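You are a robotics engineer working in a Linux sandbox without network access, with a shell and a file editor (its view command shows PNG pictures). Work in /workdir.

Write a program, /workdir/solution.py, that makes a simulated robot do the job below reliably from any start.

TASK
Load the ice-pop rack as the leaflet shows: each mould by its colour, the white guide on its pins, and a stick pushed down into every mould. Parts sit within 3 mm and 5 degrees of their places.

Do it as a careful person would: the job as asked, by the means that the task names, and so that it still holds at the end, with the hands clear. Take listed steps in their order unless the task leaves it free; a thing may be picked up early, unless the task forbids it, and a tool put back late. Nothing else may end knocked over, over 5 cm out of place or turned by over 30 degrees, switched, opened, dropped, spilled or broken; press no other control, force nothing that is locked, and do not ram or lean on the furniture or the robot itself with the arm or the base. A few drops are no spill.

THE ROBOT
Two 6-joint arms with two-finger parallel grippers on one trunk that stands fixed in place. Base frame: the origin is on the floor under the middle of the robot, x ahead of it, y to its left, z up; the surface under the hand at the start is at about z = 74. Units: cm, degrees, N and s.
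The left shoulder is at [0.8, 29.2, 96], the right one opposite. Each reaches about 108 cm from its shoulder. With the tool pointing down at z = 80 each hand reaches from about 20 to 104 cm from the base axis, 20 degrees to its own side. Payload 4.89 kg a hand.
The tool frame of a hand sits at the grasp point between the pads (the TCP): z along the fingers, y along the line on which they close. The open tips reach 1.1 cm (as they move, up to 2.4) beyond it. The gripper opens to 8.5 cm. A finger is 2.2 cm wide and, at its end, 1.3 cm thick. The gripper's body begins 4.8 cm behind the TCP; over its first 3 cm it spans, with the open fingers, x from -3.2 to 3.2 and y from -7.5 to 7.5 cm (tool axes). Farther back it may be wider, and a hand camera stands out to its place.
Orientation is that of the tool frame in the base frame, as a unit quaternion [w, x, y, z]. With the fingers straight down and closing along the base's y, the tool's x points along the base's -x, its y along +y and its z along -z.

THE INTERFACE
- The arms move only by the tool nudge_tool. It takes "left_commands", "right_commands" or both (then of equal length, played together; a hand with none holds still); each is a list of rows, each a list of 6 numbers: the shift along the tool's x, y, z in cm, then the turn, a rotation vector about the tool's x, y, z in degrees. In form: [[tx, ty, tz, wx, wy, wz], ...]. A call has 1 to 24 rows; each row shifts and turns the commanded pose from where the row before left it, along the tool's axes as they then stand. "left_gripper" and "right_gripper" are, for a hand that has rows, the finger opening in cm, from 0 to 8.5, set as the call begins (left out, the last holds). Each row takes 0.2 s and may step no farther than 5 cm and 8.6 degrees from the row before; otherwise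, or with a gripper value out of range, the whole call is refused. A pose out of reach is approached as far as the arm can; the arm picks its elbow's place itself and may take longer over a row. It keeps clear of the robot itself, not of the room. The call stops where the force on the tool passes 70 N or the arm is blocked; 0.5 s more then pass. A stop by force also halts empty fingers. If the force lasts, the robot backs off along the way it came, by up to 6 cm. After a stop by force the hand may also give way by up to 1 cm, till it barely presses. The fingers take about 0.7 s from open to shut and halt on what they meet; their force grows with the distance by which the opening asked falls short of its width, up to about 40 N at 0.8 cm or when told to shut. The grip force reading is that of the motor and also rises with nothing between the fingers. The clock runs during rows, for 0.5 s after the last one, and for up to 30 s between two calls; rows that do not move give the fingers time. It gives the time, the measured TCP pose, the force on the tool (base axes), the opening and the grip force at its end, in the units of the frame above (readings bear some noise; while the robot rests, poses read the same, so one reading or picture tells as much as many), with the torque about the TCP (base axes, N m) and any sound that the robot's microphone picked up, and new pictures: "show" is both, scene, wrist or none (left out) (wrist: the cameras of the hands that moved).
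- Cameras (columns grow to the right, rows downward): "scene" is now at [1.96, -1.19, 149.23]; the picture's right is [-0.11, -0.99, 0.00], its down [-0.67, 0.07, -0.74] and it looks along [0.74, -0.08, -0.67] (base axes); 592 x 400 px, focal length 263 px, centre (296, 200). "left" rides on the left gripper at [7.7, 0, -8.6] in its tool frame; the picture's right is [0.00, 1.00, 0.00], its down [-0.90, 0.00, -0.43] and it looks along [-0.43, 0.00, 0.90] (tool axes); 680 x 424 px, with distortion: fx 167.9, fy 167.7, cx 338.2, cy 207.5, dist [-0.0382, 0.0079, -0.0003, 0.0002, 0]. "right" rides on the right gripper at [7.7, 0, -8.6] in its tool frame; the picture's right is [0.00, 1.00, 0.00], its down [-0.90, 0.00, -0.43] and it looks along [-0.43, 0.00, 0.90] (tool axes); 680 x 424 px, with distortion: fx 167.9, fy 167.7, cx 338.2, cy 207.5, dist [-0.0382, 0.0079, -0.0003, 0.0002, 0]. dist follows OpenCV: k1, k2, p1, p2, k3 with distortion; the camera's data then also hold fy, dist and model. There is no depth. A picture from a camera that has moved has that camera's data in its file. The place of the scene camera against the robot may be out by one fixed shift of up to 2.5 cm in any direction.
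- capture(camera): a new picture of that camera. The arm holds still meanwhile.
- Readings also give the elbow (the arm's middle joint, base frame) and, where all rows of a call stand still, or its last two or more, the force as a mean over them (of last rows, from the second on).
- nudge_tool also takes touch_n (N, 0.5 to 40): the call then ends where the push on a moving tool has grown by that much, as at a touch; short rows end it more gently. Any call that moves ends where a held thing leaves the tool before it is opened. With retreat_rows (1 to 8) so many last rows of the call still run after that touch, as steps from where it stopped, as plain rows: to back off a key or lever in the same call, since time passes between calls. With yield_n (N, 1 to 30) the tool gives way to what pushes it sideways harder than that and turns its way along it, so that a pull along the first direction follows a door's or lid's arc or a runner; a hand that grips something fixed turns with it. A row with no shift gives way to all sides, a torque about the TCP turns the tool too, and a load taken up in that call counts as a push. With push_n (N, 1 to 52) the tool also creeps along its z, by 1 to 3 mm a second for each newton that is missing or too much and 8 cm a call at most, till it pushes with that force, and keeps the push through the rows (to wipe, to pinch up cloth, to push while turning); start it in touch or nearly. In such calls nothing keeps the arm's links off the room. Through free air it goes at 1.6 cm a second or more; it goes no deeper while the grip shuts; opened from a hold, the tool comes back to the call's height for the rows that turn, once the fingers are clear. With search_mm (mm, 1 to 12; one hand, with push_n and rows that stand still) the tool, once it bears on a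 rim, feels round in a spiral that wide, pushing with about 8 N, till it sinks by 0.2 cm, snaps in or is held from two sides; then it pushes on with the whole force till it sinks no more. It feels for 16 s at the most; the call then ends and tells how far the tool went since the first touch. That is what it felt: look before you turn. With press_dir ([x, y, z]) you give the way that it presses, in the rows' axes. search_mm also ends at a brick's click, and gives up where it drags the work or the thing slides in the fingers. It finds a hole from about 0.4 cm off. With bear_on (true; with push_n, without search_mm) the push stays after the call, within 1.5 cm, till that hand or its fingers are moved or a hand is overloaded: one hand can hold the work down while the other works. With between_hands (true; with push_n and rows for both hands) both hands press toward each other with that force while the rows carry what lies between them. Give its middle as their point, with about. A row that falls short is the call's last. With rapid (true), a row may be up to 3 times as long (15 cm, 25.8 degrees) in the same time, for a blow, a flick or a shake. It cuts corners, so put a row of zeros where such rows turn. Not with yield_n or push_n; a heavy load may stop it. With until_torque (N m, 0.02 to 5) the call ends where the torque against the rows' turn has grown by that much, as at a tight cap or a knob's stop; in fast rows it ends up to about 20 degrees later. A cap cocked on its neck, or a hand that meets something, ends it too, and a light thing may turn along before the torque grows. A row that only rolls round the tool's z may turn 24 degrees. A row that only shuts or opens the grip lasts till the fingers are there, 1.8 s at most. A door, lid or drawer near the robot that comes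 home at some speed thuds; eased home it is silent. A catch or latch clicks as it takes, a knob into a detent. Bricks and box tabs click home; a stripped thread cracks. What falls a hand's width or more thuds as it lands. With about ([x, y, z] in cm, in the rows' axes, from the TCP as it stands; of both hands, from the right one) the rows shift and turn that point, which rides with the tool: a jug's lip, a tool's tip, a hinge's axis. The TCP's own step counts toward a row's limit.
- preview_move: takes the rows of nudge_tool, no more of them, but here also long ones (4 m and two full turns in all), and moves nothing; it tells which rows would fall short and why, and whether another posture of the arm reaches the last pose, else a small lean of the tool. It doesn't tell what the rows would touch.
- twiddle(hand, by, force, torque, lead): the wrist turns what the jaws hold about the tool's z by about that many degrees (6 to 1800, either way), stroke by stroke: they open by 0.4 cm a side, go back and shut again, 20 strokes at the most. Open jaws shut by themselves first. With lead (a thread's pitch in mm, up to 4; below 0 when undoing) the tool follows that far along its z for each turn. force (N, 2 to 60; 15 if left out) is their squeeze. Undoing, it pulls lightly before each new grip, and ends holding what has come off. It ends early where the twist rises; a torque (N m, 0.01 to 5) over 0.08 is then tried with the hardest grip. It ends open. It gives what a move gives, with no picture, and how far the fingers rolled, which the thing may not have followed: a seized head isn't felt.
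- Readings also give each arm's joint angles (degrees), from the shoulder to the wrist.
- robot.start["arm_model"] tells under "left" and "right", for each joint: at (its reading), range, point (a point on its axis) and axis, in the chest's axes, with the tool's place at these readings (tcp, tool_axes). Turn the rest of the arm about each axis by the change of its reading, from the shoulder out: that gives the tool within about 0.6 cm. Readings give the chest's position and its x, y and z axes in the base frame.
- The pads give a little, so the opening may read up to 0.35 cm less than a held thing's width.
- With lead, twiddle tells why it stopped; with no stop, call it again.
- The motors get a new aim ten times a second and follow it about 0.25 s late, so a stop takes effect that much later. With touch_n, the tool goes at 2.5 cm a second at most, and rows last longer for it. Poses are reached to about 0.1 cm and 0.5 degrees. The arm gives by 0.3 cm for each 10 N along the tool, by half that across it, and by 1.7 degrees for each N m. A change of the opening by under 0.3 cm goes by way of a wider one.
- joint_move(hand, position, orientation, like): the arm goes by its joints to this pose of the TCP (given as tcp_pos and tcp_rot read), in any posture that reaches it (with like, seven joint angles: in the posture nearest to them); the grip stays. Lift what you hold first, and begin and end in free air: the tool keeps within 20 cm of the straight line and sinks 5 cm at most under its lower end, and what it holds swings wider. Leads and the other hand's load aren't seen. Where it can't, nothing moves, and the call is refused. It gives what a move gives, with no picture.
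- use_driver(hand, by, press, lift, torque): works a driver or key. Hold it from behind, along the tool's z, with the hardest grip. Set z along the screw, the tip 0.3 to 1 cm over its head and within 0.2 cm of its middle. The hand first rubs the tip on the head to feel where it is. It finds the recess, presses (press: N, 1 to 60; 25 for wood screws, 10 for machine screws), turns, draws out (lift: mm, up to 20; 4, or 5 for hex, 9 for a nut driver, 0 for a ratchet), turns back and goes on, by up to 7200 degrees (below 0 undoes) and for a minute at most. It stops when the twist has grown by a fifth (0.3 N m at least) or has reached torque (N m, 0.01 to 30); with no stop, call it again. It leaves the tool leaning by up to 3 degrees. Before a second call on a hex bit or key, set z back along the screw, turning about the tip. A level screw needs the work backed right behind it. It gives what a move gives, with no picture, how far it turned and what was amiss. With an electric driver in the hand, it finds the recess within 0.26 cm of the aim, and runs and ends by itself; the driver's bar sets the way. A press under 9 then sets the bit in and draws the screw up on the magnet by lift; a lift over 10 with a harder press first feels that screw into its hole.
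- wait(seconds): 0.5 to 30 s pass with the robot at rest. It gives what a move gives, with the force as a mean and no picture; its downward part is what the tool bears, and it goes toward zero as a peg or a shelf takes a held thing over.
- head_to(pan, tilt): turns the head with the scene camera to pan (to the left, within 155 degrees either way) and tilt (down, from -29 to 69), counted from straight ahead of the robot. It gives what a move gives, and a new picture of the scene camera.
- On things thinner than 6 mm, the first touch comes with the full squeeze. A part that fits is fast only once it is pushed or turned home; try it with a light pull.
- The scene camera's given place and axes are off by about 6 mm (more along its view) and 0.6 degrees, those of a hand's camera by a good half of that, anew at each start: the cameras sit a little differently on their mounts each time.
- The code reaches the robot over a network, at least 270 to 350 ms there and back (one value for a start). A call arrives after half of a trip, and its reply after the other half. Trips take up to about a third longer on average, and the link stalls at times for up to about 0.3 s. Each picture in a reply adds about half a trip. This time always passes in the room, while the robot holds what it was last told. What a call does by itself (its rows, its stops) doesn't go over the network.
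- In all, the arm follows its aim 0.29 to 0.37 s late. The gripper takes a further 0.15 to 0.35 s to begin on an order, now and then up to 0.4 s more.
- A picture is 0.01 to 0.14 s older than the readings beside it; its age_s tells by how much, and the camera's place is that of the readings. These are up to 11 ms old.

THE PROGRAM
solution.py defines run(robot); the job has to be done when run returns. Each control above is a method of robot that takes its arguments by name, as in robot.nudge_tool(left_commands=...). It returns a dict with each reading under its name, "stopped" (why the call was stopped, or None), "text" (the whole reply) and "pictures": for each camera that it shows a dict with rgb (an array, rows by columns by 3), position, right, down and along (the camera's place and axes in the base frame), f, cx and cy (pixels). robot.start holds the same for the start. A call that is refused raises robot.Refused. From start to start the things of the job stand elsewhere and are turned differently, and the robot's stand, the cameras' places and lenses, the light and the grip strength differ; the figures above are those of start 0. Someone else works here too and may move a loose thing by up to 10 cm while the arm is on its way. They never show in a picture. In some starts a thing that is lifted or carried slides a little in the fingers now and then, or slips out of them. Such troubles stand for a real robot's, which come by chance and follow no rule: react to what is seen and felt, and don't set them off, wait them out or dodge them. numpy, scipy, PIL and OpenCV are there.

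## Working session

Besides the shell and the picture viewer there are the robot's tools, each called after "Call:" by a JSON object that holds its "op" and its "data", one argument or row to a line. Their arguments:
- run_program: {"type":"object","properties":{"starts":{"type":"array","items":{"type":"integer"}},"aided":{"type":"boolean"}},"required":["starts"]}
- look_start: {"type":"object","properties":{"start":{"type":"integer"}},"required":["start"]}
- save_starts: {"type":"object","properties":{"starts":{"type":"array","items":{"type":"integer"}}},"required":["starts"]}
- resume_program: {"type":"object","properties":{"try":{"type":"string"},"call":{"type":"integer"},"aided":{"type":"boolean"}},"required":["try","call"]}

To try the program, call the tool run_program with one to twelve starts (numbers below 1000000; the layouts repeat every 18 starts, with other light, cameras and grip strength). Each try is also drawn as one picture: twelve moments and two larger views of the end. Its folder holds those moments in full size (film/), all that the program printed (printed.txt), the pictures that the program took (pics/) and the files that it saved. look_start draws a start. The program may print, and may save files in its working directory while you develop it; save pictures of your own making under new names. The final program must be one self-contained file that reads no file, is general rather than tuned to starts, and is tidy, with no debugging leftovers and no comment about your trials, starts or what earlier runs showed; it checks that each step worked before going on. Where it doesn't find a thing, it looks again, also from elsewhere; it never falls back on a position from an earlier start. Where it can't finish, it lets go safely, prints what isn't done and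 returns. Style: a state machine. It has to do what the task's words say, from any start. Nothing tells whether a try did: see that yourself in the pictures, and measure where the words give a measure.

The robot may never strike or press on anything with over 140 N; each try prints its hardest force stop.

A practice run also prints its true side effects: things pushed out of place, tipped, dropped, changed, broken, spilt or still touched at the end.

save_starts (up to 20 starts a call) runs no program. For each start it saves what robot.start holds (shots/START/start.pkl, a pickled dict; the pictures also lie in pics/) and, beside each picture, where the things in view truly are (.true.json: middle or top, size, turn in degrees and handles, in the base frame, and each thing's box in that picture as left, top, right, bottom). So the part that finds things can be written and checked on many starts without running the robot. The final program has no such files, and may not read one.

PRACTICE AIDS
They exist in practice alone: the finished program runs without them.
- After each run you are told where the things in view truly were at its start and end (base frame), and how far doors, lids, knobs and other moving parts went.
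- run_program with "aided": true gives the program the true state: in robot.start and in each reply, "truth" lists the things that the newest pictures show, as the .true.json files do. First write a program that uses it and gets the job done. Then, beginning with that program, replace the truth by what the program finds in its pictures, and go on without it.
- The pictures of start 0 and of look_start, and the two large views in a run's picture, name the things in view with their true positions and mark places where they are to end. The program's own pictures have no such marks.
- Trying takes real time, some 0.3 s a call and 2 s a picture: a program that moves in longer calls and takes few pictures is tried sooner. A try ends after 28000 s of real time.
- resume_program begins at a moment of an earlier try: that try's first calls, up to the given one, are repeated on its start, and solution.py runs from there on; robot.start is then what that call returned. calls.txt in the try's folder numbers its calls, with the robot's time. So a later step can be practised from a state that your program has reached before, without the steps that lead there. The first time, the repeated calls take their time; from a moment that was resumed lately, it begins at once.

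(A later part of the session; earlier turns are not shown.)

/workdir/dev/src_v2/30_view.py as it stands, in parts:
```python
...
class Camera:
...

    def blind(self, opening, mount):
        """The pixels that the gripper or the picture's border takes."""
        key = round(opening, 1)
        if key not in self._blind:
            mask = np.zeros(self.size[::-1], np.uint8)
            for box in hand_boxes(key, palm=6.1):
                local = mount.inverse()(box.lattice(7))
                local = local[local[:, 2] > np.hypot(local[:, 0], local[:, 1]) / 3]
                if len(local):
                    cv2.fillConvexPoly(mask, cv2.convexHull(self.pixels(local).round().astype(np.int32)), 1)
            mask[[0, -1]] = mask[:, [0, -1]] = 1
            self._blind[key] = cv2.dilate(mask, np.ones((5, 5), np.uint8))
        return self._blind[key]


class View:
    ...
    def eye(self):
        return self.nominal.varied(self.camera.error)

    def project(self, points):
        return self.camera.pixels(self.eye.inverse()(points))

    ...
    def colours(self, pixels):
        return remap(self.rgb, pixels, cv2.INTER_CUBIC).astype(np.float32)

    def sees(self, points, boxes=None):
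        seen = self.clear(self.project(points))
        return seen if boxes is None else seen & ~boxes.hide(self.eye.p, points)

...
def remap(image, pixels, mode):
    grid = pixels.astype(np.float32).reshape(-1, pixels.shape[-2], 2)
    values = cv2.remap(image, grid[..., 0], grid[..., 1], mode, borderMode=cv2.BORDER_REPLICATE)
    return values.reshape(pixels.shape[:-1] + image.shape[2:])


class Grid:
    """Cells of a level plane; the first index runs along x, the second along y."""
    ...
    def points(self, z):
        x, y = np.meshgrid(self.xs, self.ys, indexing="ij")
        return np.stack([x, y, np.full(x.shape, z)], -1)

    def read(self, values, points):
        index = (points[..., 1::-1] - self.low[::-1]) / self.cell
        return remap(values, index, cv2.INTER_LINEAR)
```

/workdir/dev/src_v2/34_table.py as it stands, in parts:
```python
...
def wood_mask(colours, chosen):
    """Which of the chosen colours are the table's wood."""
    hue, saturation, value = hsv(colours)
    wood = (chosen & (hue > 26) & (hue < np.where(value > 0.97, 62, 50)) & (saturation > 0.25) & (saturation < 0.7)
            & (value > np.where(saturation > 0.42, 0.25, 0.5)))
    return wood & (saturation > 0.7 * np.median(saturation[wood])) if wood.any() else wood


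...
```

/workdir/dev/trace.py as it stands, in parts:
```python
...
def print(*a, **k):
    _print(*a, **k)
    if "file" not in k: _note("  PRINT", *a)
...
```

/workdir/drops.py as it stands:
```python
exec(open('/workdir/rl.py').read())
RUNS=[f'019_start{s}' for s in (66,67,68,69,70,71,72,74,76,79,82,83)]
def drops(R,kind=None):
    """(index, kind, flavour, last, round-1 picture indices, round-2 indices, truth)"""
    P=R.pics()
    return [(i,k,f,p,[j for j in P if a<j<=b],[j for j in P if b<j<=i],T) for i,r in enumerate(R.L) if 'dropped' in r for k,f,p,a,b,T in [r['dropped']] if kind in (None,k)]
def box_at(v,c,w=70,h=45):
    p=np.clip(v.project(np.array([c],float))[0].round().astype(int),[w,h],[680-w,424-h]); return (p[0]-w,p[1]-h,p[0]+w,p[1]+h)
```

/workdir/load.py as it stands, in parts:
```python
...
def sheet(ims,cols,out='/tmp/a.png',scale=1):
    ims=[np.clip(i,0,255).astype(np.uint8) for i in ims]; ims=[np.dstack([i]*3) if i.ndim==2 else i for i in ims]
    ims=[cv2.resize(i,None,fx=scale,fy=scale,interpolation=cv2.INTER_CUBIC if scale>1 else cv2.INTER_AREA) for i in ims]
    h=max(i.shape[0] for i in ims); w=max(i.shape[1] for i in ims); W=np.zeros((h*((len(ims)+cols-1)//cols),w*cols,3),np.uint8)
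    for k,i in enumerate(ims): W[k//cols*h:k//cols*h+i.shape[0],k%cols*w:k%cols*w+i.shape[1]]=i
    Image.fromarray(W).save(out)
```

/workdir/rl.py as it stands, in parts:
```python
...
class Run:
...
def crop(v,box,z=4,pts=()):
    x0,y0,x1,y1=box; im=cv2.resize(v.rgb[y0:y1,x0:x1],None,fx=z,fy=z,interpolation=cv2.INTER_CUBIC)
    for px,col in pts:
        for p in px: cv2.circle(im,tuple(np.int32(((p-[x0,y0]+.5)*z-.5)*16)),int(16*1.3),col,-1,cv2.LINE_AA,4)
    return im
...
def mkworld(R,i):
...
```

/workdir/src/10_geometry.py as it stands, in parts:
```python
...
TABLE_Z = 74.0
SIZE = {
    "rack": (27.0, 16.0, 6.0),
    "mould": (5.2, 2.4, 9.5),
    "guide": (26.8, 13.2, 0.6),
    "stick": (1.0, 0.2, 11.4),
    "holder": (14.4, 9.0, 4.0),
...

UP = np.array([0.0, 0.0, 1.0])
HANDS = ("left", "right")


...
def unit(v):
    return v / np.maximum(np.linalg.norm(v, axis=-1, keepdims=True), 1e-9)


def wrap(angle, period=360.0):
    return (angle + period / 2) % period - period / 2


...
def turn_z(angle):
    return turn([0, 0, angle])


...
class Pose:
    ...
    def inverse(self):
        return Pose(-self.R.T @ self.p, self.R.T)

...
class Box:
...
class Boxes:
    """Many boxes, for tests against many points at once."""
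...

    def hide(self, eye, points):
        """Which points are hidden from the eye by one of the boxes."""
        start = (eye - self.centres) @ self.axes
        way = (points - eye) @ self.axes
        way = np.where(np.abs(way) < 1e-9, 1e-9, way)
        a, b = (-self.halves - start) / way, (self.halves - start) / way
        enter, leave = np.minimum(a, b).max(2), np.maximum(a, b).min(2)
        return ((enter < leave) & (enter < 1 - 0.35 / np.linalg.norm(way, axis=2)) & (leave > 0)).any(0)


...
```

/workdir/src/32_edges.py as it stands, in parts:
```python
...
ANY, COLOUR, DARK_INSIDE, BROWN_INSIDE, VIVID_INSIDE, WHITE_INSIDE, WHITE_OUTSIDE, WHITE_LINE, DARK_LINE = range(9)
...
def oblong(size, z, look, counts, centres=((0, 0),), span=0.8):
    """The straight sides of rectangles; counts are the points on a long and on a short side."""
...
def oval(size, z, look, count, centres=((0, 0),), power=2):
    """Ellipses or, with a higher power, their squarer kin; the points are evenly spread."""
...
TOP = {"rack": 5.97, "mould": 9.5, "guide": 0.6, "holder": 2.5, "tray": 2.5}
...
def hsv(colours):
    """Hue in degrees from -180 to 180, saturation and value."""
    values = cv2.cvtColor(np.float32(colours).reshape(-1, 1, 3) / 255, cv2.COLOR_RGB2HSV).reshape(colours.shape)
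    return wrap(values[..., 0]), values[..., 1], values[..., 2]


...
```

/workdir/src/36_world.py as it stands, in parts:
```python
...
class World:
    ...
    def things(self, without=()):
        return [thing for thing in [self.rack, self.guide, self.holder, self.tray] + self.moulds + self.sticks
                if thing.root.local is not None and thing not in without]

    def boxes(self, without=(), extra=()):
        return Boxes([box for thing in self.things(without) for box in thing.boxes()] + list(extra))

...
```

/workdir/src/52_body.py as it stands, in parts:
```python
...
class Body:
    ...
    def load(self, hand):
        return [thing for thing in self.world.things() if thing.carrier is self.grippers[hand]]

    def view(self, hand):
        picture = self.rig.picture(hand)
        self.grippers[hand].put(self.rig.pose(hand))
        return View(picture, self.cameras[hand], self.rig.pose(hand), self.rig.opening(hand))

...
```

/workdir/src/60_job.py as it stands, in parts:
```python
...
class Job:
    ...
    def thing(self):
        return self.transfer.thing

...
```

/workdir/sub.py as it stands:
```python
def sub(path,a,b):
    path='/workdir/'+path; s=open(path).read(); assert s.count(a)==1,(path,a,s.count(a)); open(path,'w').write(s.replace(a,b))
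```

View /tmp/a.png

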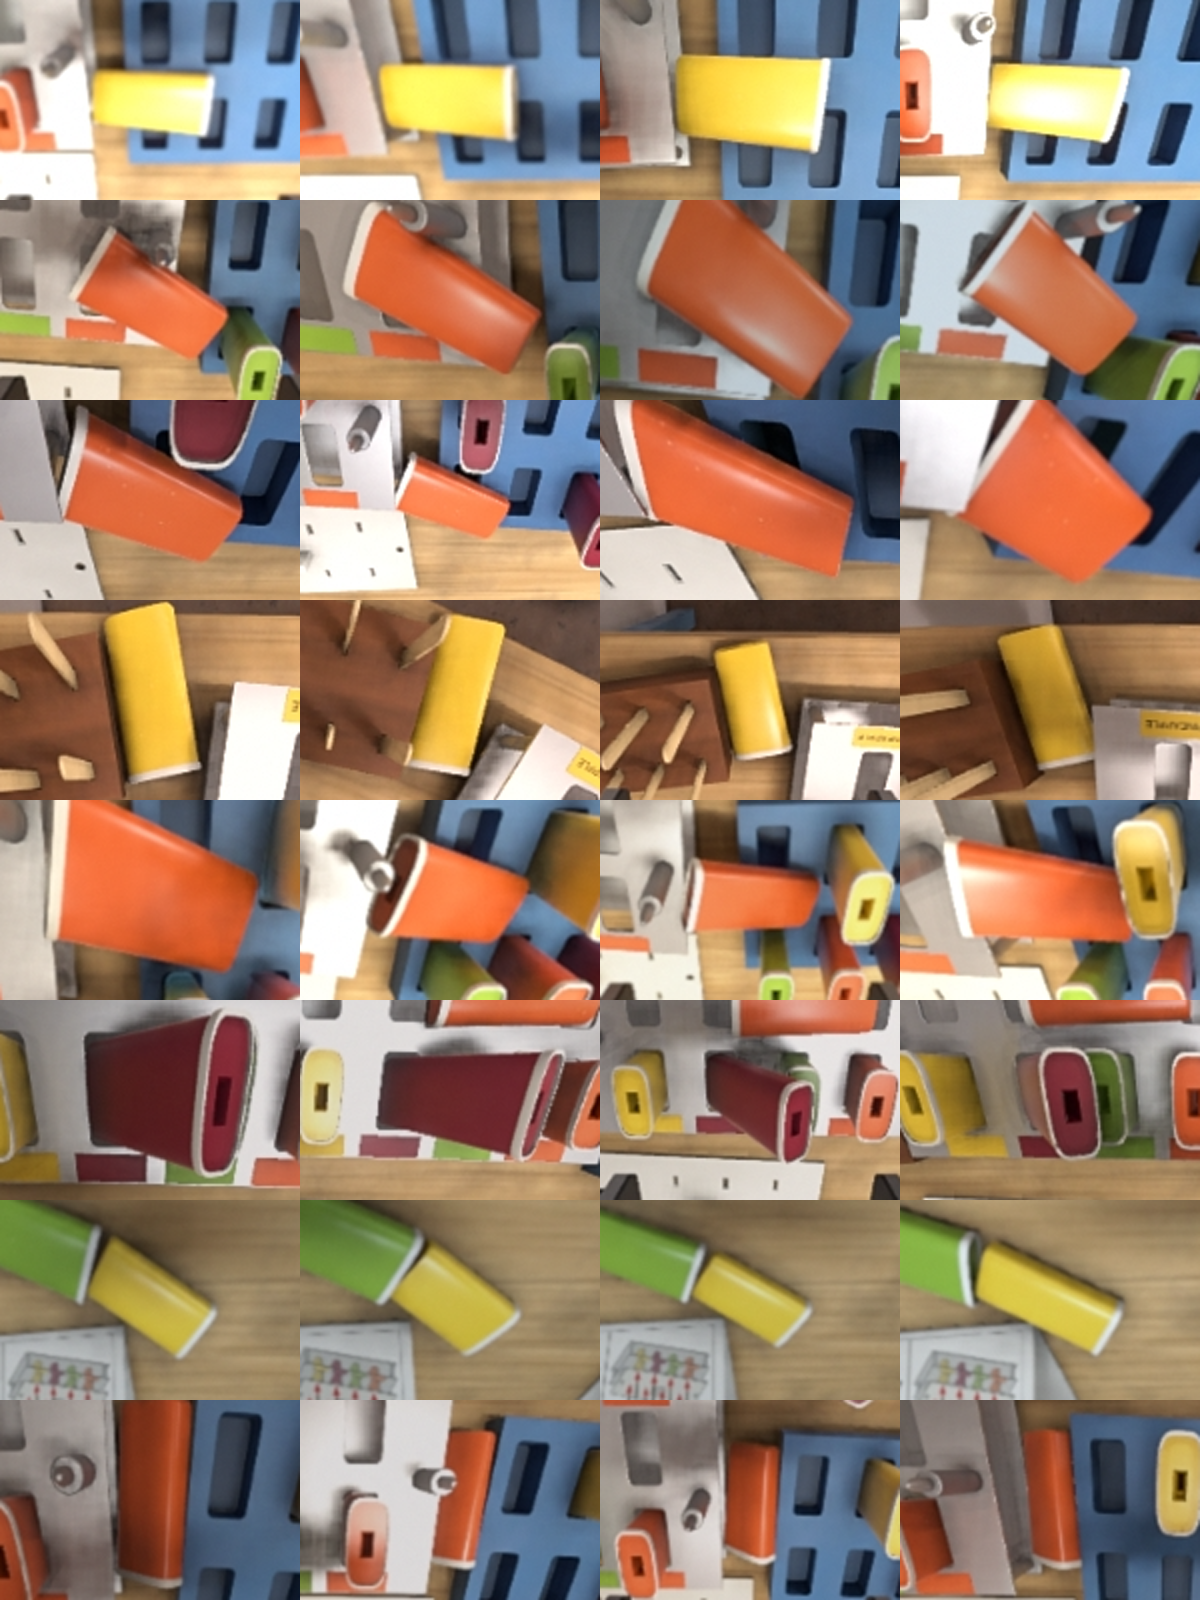

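```bash
cd /workdir && cat > t38.py <<'EOF'
exec(open('/workdir/drops.py').read())
ims=[]
for name,idx in (('66',584),('66',637),('68',248),('69',294),('70',725),('71',233),('74',546),('76',311),('82',607),('83',321),('79',984),('70',761)):
    R=Run('019_start'+name)
    for i,k,f,p,a,b,T in drops(R):
        if i==idx:
            for j in b[:3]: 
                v=R.view(j); c=np.array(T['centre']); d=turn_z(T['yaw'])
                ims.append(crop(v,box_at(v,c,66,50),2,[(v.project(c+np.array([-5.7,5.7])[:,None]*d[:,0]),(255,0,0))]))
sheet(ims,6)
EOF
python3 t38.py
```

```text
(no output)
```

View /tmp/a.png

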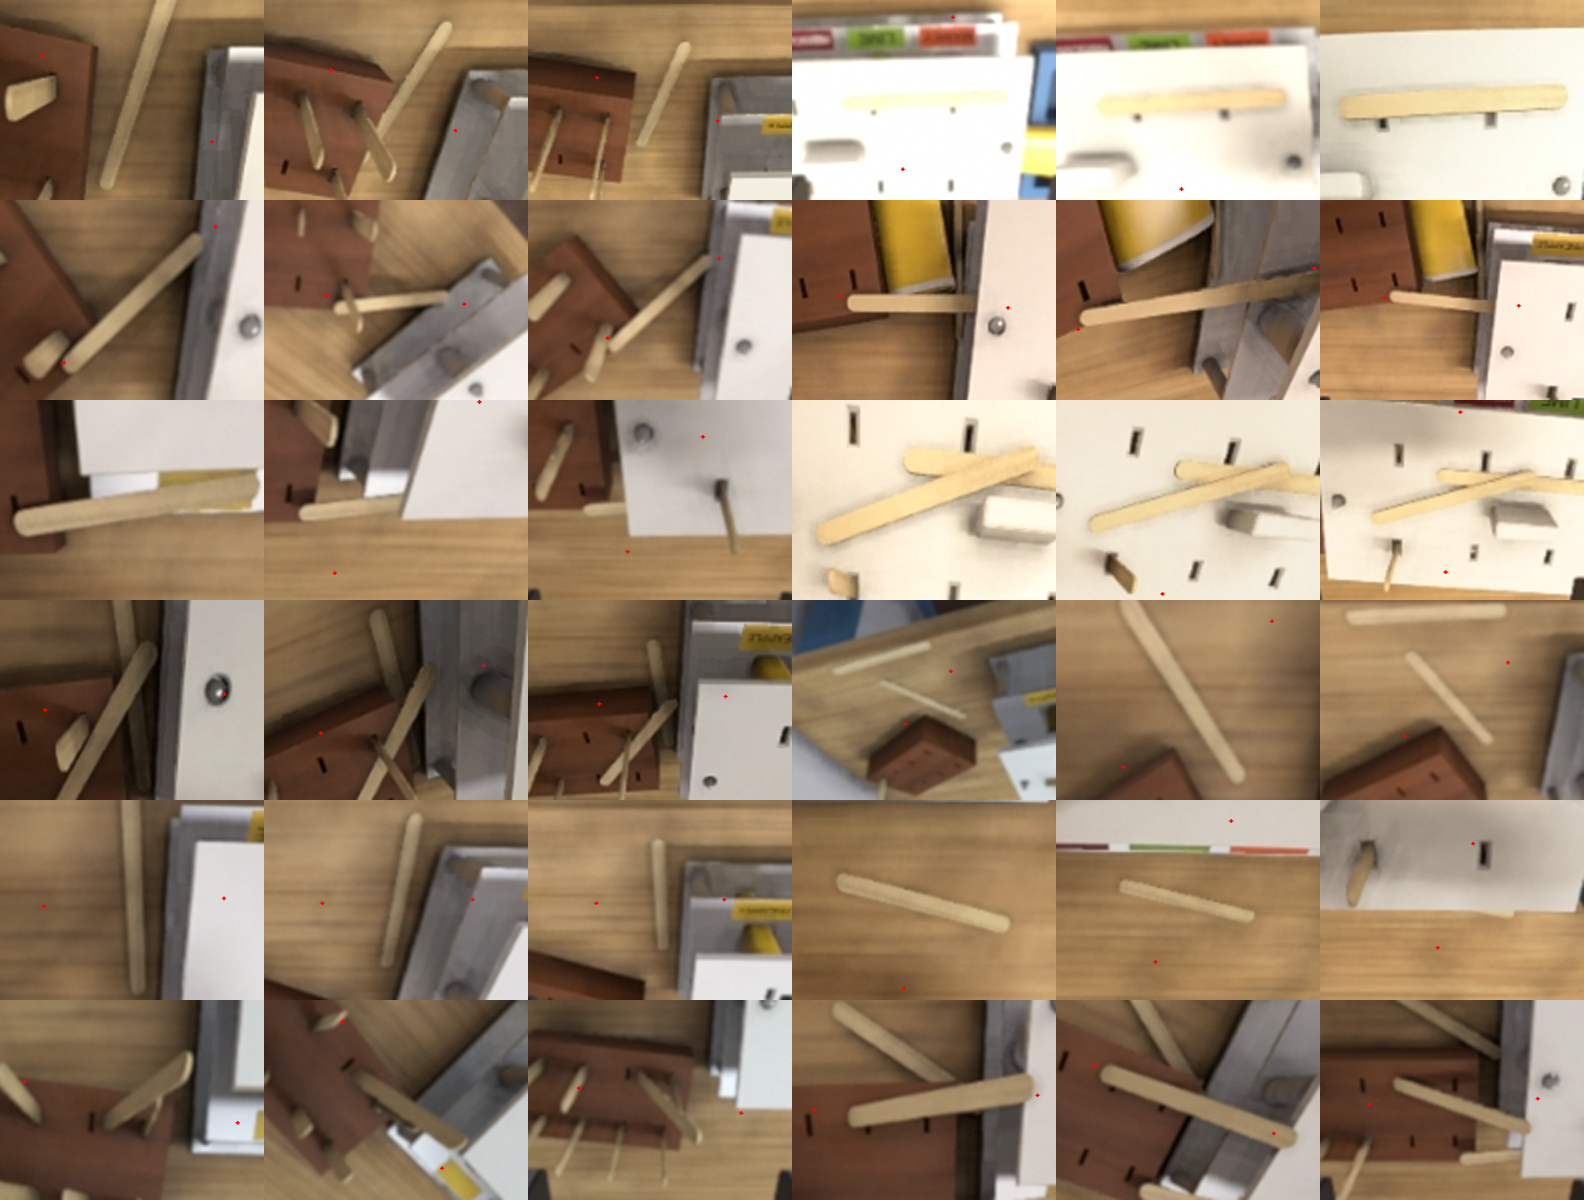

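```bash
cd /workdir && cat > t39.py <<'EOF'
exec(open('/workdir/drops.py').read())
import pickle
out={}
for name in RUNS:
    R=Run(name)
    for i,k,f,p,a,b,T in drops(R,'stick'):
        if not T or not b or T['tilt']<10: continue
        w=mkworld(R,i); B=w.boxes(); c=np.array(T['centre']); V=[R.view(j) for j in b]
        az=np.radians(np.arange(0,360,1.5)); t=np.radians(T['tilt']); D=np.c_[np.sin(t)*np.cos(az),np.sin(t)*np.sin(az),np.full(len(az),np.cos(t))]
        S=unit(np.cross(D,UP)); s=np.linspace(-5,5,15); sc=np.zeros(len(D))
        for v in V:
            P=c+s[None,:,None]*D[:,None]; seen=v.sees(P.reshape(-1,3)+[0,0,.2],B).reshape(P.shape[:2])
            F=[np.log(v.colours(v.project(P+o*S[:,None]))+20) for o in(0,-.85,.85)]
            band=np.minimum(np.linalg.norm(F[0]-F[1],axis=2),np.linalg.norm(F[0]-F[2],axis=2)); h,sa,va=hsv(np.exp(F[0])-20)
            sc+=((np.minimum(band,.35)*(h>25)*(h<62)*(sa>.12)*(sa<.6)-.1)*seen).sum(1)
        d=D[sc.argmax()]; out[name[-2:],i]=(c,d); rows=[]
        for v in V:
            P=c+s[:,None]*d; seen=v.sees(P+[0,0,.2],B)
            if seen.sum()<5: continue
            col=np.median(v.colours(v.project(P))[seen],0)
            G=Grid(c[:2]-20,c[:2]+20,1).points(74).reshape(-1,3); G=G[v.sees(G,B)]; C=v.colours(v.project(G)); m=wood_mask(C,np.ones(len(C),bool))
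            tb=np.median(C[m],0) if m.any() else np.zeros(3)
            a_,b_=hsv(col[None]),hsv(tb[None])
            rows.append('%2.0f %.2f %.2f/%2.0f %.2f %.2f'%(a_[0][0],a_[1][0],a_[2][0],b_[0][0],b_[1][0],b_[2][0]))
        print(name[-2:],i,'%.1f'%sc.max(),' | '.join(rows[:3]))
pickle.dump(out,open('stick_axes.pkl','wb'))
EOF
python3 t39.py
```

```text
66 584 13.9 36 0.39 0.60/34 0.49 0.64 | 38 0.38 0.73/35 0.47 0.70 | 37 0.37 0.70/34 0.48 0.67
66 637 4.9 60 0.14 1.00/33 0.47 0.83 | 48 0.31 1.00/34 0.48 0.84 | 43 0.32 0.96/34 0.46 0.80
68 248 13.5 36 0.36 0.66/32 0.47 0.62 | 36 0.33 0.81/33 0.45 0.70 | 36 0.33 0.78/30 0.47 0.60
68 427 8.3 35 0.34 0.81/32 0.46 0.60 | 36 0.33 0.90/33 0.45 0.66 | 36 0.32 0.91/32 0.46 0.64
69 219 8.2 39 0.31 0.91/35 0.45 0.69 | 37 0.35 0.83/35 0.45 0.78 | 33 0.39 0.87/31 0.51 0.69
69 256 10.5 32 0.41 0.39/29 0.52 0.63 | 33 0.43 0.41/31 0.50 0.77 | 31 0.41 0.44/32 0.52 0.74
69 294 11.5 33 0.41 0.85/30 0.52 0.66 | 33 0.40 0.82/31 0.52 0.72 | 32 0.38 0.90/31 0.51 0.74
70 689 13.8 35 0.36 0.55/32 0.47 0.57 | 36 0.36 0.60/31 0.46 0.57 | 36 0.36 0.54/32 0.46 0.53
70 725 6.1 36 0.34 0.72/33 0.45 0.64 | 35 0.32 0.77/33 0.45 0.67
70 761 12.0 35 0.37 0.65/32 0.46 0.56 | 36 0.37 0.63/32 0.46 0.56 | 35 0.36 0.65/32 0.46 0.55
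71 196 7.8 38 0.39 0.93/33 0.51 0.77 | 40 0.36 0.95/33 0.51 0.74 | 39 0.38 1.00/32 0.52 0.67
71 233 6.0 40 0.29 0.90/33 0.52 0.75 | 41 0.30 0.90/33 0.51 0.74 | 43 0.28 0.90/32 0.52 0.65
71 277 7.8 48 0.29 0.98/35 0.48 0.80 | 38 0.39 0.95/35 0.50 0.89 | 40 0.36 1.00/33 0.51 0.87
74 510 12.9 38 0.37 0.63/34 0.47 0.56 | 36 0.35 0.61/33 0.47 0.52 | 37 0.38 0.56/34 0.47 0.55
74 546 8.9 32 0.49 0.22/32 0.48 0.53 | 33 0.43 0.28/33 0.48 0.51 | 34 0.43 0.29/34 0.48 0.52
74 659 9.5 37 0.33 0.76/33 0.47 0.53 | 38 0.32 0.80/33 0.46 0.60 | 38 0.33 0.83/33 0.47 0.57
74 760 15.0 39 0.36 0.61/32 0.48 0.53 | 37 0.33 0.75/33 0.46 0.61 | 36 0.34 0.72/34 0.46 0.61
74 938 10.1 36 0.39 0.60/34 0.47 0.60 | 37 0.39 0.62/33 0.46 0.60 | 37 0.39 0.59/33 0.48 0.57
76 198 10.5 37 0.31 0.81/34 0.42 0.68 | 38 0.30 0.96/34 0.43 0.73 | 37 0.29 0.87/33 0.42 0.65
76 236 15.0 42 0.26 0.72/36 0.37 0.56 | 42 0.25 0.71/36 0.38 0.56 | 37 0.31 0.77/31 0.45 0.57
76 273 9.3 36 0.26 0.71/33 0.43 0.66 | 33 0.17 0.78/34 0.42 0.70 | 36 0.28 0.45/33 0.43 0.63
76 311 14.6 41 0.26 0.72/36 0.37 0.58 | 37 0.32 0.77/31 0.44 0.57 | 37 0.31 0.82/33 0.44 0.64
79 984 11.6 35 0.37 0.45/35 0.41 0.55 | 34 0.39 0.44/36 0.41 0.57 | 35 0.39 0.46/35 0.41 0.58
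82 568 10.2 38 0.28 0.83/34 0.40 0.75 | 38 0.28 0.85/33 0.41 0.68 | 39 0.27 0.87/34 0.41 0.67
82 607 12.1 34 0.35 0.52/31 0.44 0.52 | 36 0.34 0.56/32 0.41 0.60 | 35 0.34 0.59/34 0.42 0.63
82 643 12.9 38 0.29 0.80/33 0.41 0.68 | 36 0.29 0.84/34 0.41 0.71 | 37 0.30 0.83/34 0.43 0.69
82 738 14.3 39 0.28 0.92/33 0.41 0.75 | 37 0.29 0.88/33 0.42 0.70 | 37 0.29 0.82/34 0.42 0.64
83 214 8.2 39 0.34 0.84/33 0.49 0.62 | 40 0.33 0.75/32 0.49 0.58 | 40 0.33 0.81/32 0.49 0.59
83 251 6.8 39 0.34 0.80/33 0.48 0.62 | 41 0.31 0.84/33 0.48 0.65 | 42 0.30 0.81/33 0.49 0.63
83 321 11.1 37 0.36 0.78/33 0.48 0.66 | 37 0.35 0.77/33 0.49 0.63 | 37 0.36 0.78/33 0.49 0.71
```

```bash
cd /workdir && cp -r src dev/src_v3 && git mv 2>/dev/null; cat > src/35_fallen.py <<'EOF'

# ------------------------------------------------------------- things that lie anyhow

def band_strength(image):
    """For each pixel, how plainly it lies in the middle of a narrow band of one colour."""
    best = np.zeros(image.shape[:2], np.float32)
    for angle in np.arange(0, np.pi, np.pi / 12):
        along = np.array([math.cos(angle), math.sin(angle)])

        def moved(values, by):
            return cv2.warpAffine(values, np.c_[np.eye(2), by], values.shape[1::-1], borderMode=cv2.BORDER_REPLICATE)

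        smooth = sum(moved(image, k * along) for k in (-4, -2, 0, 2, 4)) / 5
        for half in (1.5, 2.5, 4.0, 6.5):
            a, b, left, right = (moved(smooth, k * along[::-1] * (-1, 1))
                                 for k in (-half / 2, half / 2, -half - 2, half + 2))
            apart = [np.sqrt(cv2.transform((x - y) ** 2, np.ones((1, 3)))) for x, y in ((a, left), (b, right), (a, b))]
            best = np.maximum(best, np.minimum(np.minimum(apart[0], apart[1]), 0.45) - 1.5 * apart[2])
    return best


def likeness(kind, flavour_hue, rgb):
    """For each pixel, from -1 to 1: how much it looks like that kind of thing."""
    image = cv2.GaussianBlur(np.float32(rgb), (0, 0), 0.6)
    hue, saturation, value = hsv(image)
    if kind == "mould":
        off = np.abs(wrap(hue - flavour_hue))
        like = np.minimum((14 - off) / 4, (saturation - np.where(np.abs(hue - 33) < 8, 0.62, 0.3)) / 0.08)
    elif kind == "stick":
        woody = (hue > 26) & (hue < 64) & (saturation > 0.1) & (saturation < 0.55)
        like = (band_strength(np.log(image + 20)) * woody - 0.1) / 0.2
    else:
        like = np.minimum((0.22 - saturation) / 0.05, (value - 0.45) / 0.1)
    return np.float32(np.clip(like, -1, 1))


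def shell(kind, grow):
    """Points on a thing's skin, which is moved outward by grow."""
    size = np.array(SIZE[kind])
    if kind == "guide":
        return oblong(size + 2 * grow, TOP[kind], ANY, (12, 6), span=0.9).points
    rings = [(np.array([4.12, 1.7]) + z * np.array([0.108, 0.07]) + 2 * by, z + dz)
             for z, dz, by in ((0, -grow, min(grow, 0)), (0.8, 0, grow), (3, 0, grow), (5.5, 0, grow), (8.3, 0, grow), (9.1, grow, min(grow, 0)))]
    return np.vstack([oval(ring, z, ANY, 12, power=4).points for ring, z in rings])


def probes(kind):
    """Points about a thing's middle that should look like it, and points that shouldn't."""
    if kind == "stick":
        return np.outer(np.linspace(-5.1, 5.1, 24), UP), np.outer([-6.1, -5.9, 5.9, 6.1], UP)
    middle = SIZE[kind][2] / 2 * UP
    return shell(kind, -0.25) - middle, shell(kind, 0.25) - middle


class Clue:
    """What a view tells of a lost thing. Known things hide it, and those that look alike tell nothing."""

    def __init__(self, view, like, known, alike):
        self.view, self.eye = view, view.eye
        rays = view.camera.rays() @ self.eye.R.T
        ranges, explained = (cv2.resize(np.float32(boxes.ranges(self.eye.p, rays.reshape(-1, 3))).reshape(rays.shape[:2]),
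                                        view.camera.size, interpolation=cv2.INTER_NEAREST) for boxes in (known, alike))
        self.like = np.where(explained < ranges + 0.1, np.minimum(like, 0), like)
        self.ranges = np.where(view.blind, 0, ranges + 0.4)

    def read(self, points):
        """The likeness at points, nought where they are hidden, and which of them aren't."""
        local = self.eye.inverse()(points)
        pixels = self.view.camera.pixels(local)
        seen = np.linalg.norm(local, axis=-1) < remap(self.ranges, pixels, cv2.INTER_NEAREST)
        return seen * remap(self.like, pixels, cv2.INTER_LINEAR), seen


def rate_poses(kind, clues, middles, axes):
    """For many poses: how much of the thing the clues show there, and how much they should."""
    inner, outer = probes(kind)
    points = middles[:, None] + np.vstack([inner, outer]) @ axes.transpose(0, 2, 1)
    like, seen = np.sum([clue.read(points) for clue in clues], 0) / len(clues)
    n = len(inner)
    if kind == "stick":
        return like[:, :n].mean(1) - 0.2 * np.maximum(like[:, n:], 0).mean(1), seen[:, :n].mean(1)
    return like[:, :n].mean(1) - 0.6 * (like[:, n:] * seen[:, :n]).mean(1), seen[:, :n].mean(1)


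def climb(kind, clues, middles, axes, rng, rounds=36):
    """Improve poses by random steps, dropping the poorer ones as it goes; gives the best."""
    size = np.array(SIZE[kind])
    shift, swing = 0.3 + size / 12, 1.0 / np.array([size[[1, 2]].max(), size[[0, 2]].max(), size[:2].max()])
    for k in range(rounds):
        count = 600 // len(middles)
        steps = rng.normal(size=(len(middles), count, 6)) * 0.03 ** rng.random((len(middles), count, 1))
        steps *= rng.random(steps.shape) < 0.6
        steps[:, 0] = 0
        tried = ((middles[:, None] + (steps[..., :3] * shift) @ axes.transpose(0, 2, 1)).reshape(-1, 3),
                 axes.repeat(count, 0) @ Rotation.from_rotvec(steps[..., 3:].reshape(-1, 3) * 1.5 * swing).as_matrix())
        scores = rate_poses(kind, clues, *tried)[0].reshape(-1, count)
        kept = np.argsort(-scores.max(1))[:max(3, round(len(middles) * 0.88))]
        middles, axes = (each[kept * count + scores[kept].argmax(1)] for each in tried)
    return middles[0], axes[0]


def locate(kind, clues, middle, radius):
    """The pose near a point in which the clues show a thing best."""
    rng, cell = np.random.default_rng(0), 0.35 if kind == "stick" else 0.8
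    grid = Grid(middle[:2] - radius, middle[:2] + radius, cell)
    points = np.array([grid.points(TABLE_Z + z) for z in np.arange(0.1, 18, cell)])
    weights = np.maximum(sum(clue.read(points)[0] for clue in clues) / len(clues), 1e-3).ravel() ** 3
    middles = points.reshape(-1, 3)[rng.choice(weights.size, 30000 if kind == "stick" else 6000, p=weights / weights.sum())]
    tilts = np.where(rng.random(len(middles)) < 0.5, rng.choice((0, 90), len(middles)), rng.uniform(0, 180, len(middles)))
    rolls = rng.choice((0, 90), len(middles))
    axes = Rotation.from_euler("ZYZ", np.c_[rng.uniform(0, 360, len(middles)), tilts, rolls], degrees=True).as_matrix()
    best = np.argsort(-rate_poses(kind, clues, middles, axes)[0])[:60]
    middle, axes = climb(kind, clues, middles[best], axes[best], rng)
    return middle, axes
EOF
python3 - <<'EOF'
exec(open('/workdir/sub.py').read())
sub('src/10_geometry.py','''    def hide(self, eye, points):
        """Which points are hidden from the eye by one of the boxes."""
        start = (eye - self.centres) @ self.axes
        way = (points - eye) @ self.axes
        way = np.where(np.abs(way) < 1e-9, 1e-9, way)
        a, b = (-self.halves - start) / way, (self.halves - start) / way
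        enter, leave = np.minimum(a, b).max(2), np.maximum(a, b).min(2)
        return ((enter < leave) & (enter < 1 - 0.35 / np.linalg.norm(way, axis=2)) & (leave > 0)).any(0)
''','''    def ranges(self, eye, rays):
        """How far the rays go from the eye till they meet a box."""
        start, way = (eye - self.centres) @ self.axes, rays @ self.axes
        way = np.where(np.abs(way) < 1e-9, 1e-9, way)
        middle, half = -start / way, self.halves / np.abs(way)
        enter, leave = (middle - half).max(2), (middle + half).min(2)
        return np.where((enter < leave) & (leave > 0), enter, FAR).min(0, initial=FAR)

    def hide(self, eye, points):
        """Which points are hidden from the eye by one of the boxes."""
        return self.ranges(eye, unit(points - eye)) < np.linalg.norm(points - eye, axis=1) - 0.35
''')
sub('src/10_geometry.py','UP = np.array([0.0, 0.0, 1.0])\n','UP = np.array([0.0, 0.0, 1.0])\nFAR = 1000.0\n')
sub('src/30_view.py','''    def blind(self, opening, mount):''','''    def rays(self):
        """The lines of sight of every other pixel, by rows and columns."""
        pixels = np.dstack(np.meshgrid(*(np.arange(0.5, n, 2) for n in self.size)))
        flat = cv2.undistortPoints(((pixels - self.centre) / self.focal).reshape(-1, 1, 2), np.eye(3), self.dist)
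        return unit(np.dstack([flat.reshape(pixels.shape), np.ones(pixels.shape[:2])]))

    def blind(self, opening, mount):''')
EOF
cat > t40.py <<'EOF'
exec(open('/workdir/drops.py').read())
AX=pickle.load(open('stick_axes.pkl','rb'))
HUES={'hibiscus':-15,'mamey':15,'pineapple':48,'lime':90}
def clues_of(w,kind,f,V,extra=()):
    th=w.things(); known=Boxes([b for t in th for b in t.boxes()]+list(extra))
    alike=Boxes([Box(b.pose,b.half+.3) for t in th if (t.kind==kind and t.flavour==f) or (f=='mamey' and t.kind=='holder') for b in t.boxes()]+[Box(b.pose,b.half+.3) for b in extra])
    return [Clue(v,likeness(kind,HUES.get(f),v.rgb),known,alike) for v in V]
if __name__=='__main__' and len(sys.argv)>1 and sys.argv[1]=='show':
    ims=[]
    for name,idx in (('66',504),('67',37),('69',178),('74',419),('76',159),('66',584),('66',637),('69',294),('74',546),('76',311)):
        R=Run('019_start'+name)
        for i,k,f,p,a,b,T in drops(R):
            if i==idx:
                w=mkworld(R,i); V=[R.view(j) for j in (a[1],b[0])]; t=time.time(); C=clues_of(w,k,f,V); print(time.time()-t)
                for v,c in zip(V,C):
                    x0,y0,x1,y1=box_at(v,T['centre'],130,70); ims+=[v.rgb[y0:y1,x0:x1],127+127*c.like[y0:y1,x0:x1]]
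    sheet(ims,4,scale=1.2)
EOF
python3 t40.py show | tail -7
```

```text
0.9474694728851318
0.9469633102416992
3.813236951828003
4.022722005844116
4.041868448257446
4.837456703186035
3.6685075759887695
```

View /tmp/a.png

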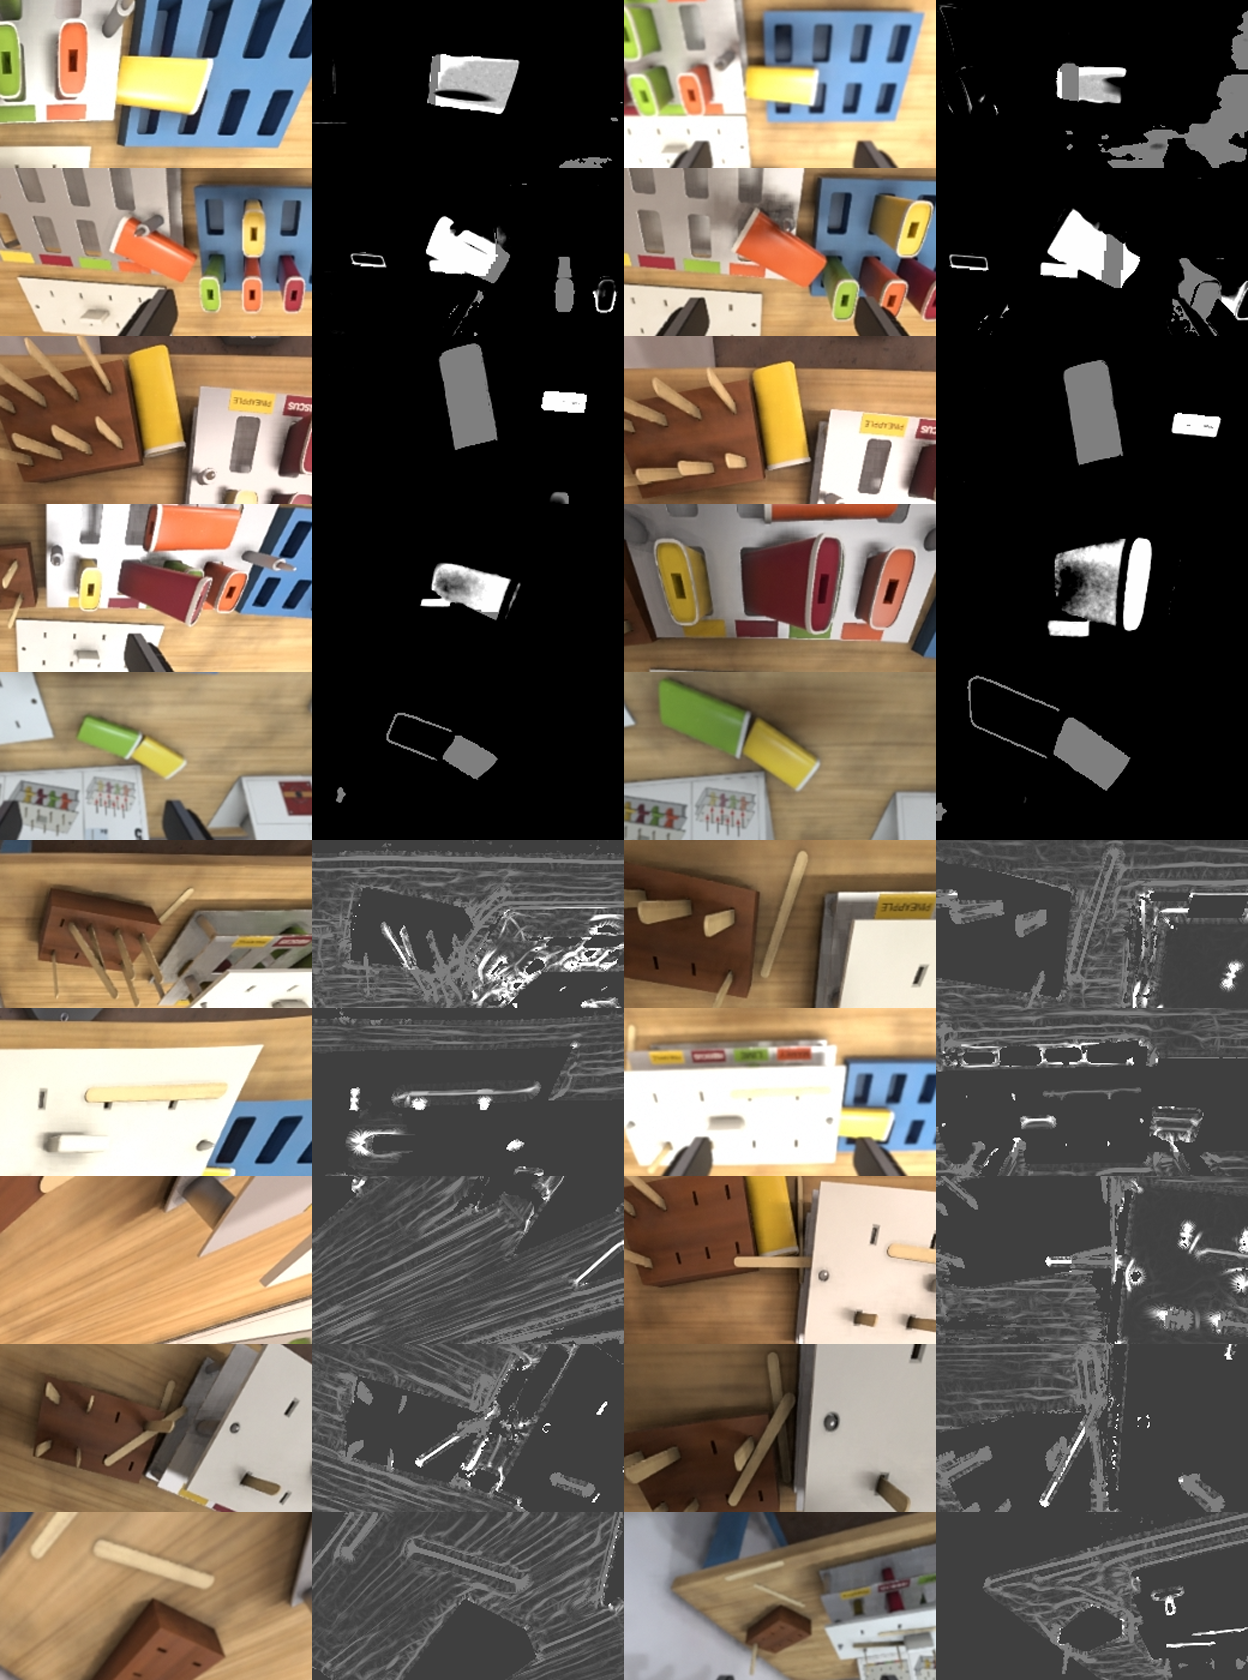

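```bash
cd /workdir && python3 - <<'EOF'
import re
s=open('src/35_fallen.py').read()
a=s.index('def band_strength'); b=s.index('def shell')
s=s[:a]+'''def likeness(kind, flavour_hue, rgb):
    """For each pixel, from -1 to 1: how much it looks like that kind of thing."""
    image = cv2.GaussianBlur(np.float32(rgb), (0, 0), 0.7)
    hue, saturation, value = hsv(image)
    wood = wood_mask(image, value < 0.97)
    wood_hue, wood_saturation = (np.median(x[wood]) for x in (hue, saturation)) if wood.any() else (33, 0.47)
    share = saturation / wood_saturation
    if kind == "mould":
        off = np.abs(wrap(hue - flavour_hue)) - np.maximum(0, 0.4 - value) * 60 - 10 * (value > 0.97)
        like = np.minimum((14 - off) / 4, (share - np.where(np.abs(hue - wood_hue - 2) < 10, 1.4, 0.6)) / 0.15)
    elif kind == "stick":
        like = np.min([(0.88 - share) / 0.15, (share - 0.38) / 0.15, (hue - wood_hue + 4) / 4, (66 - hue) / 4], 0)
    else:
        like = np.minimum((0.22 - saturation) / 0.05, (value - 0.45) / 0.1)
    return np.float32(np.clip(like, -1, 1))


'''+s[b:]
s=s.replace("explained < ranges + 0.1,","explained < np.minimum(ranges + 0.1, FAR),")
open('src/35_fallen.py','w').write(s)
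EOF
python3 t40.py show | tail -2
```

```text
1.1978306770324707
1.3142094612121582
```

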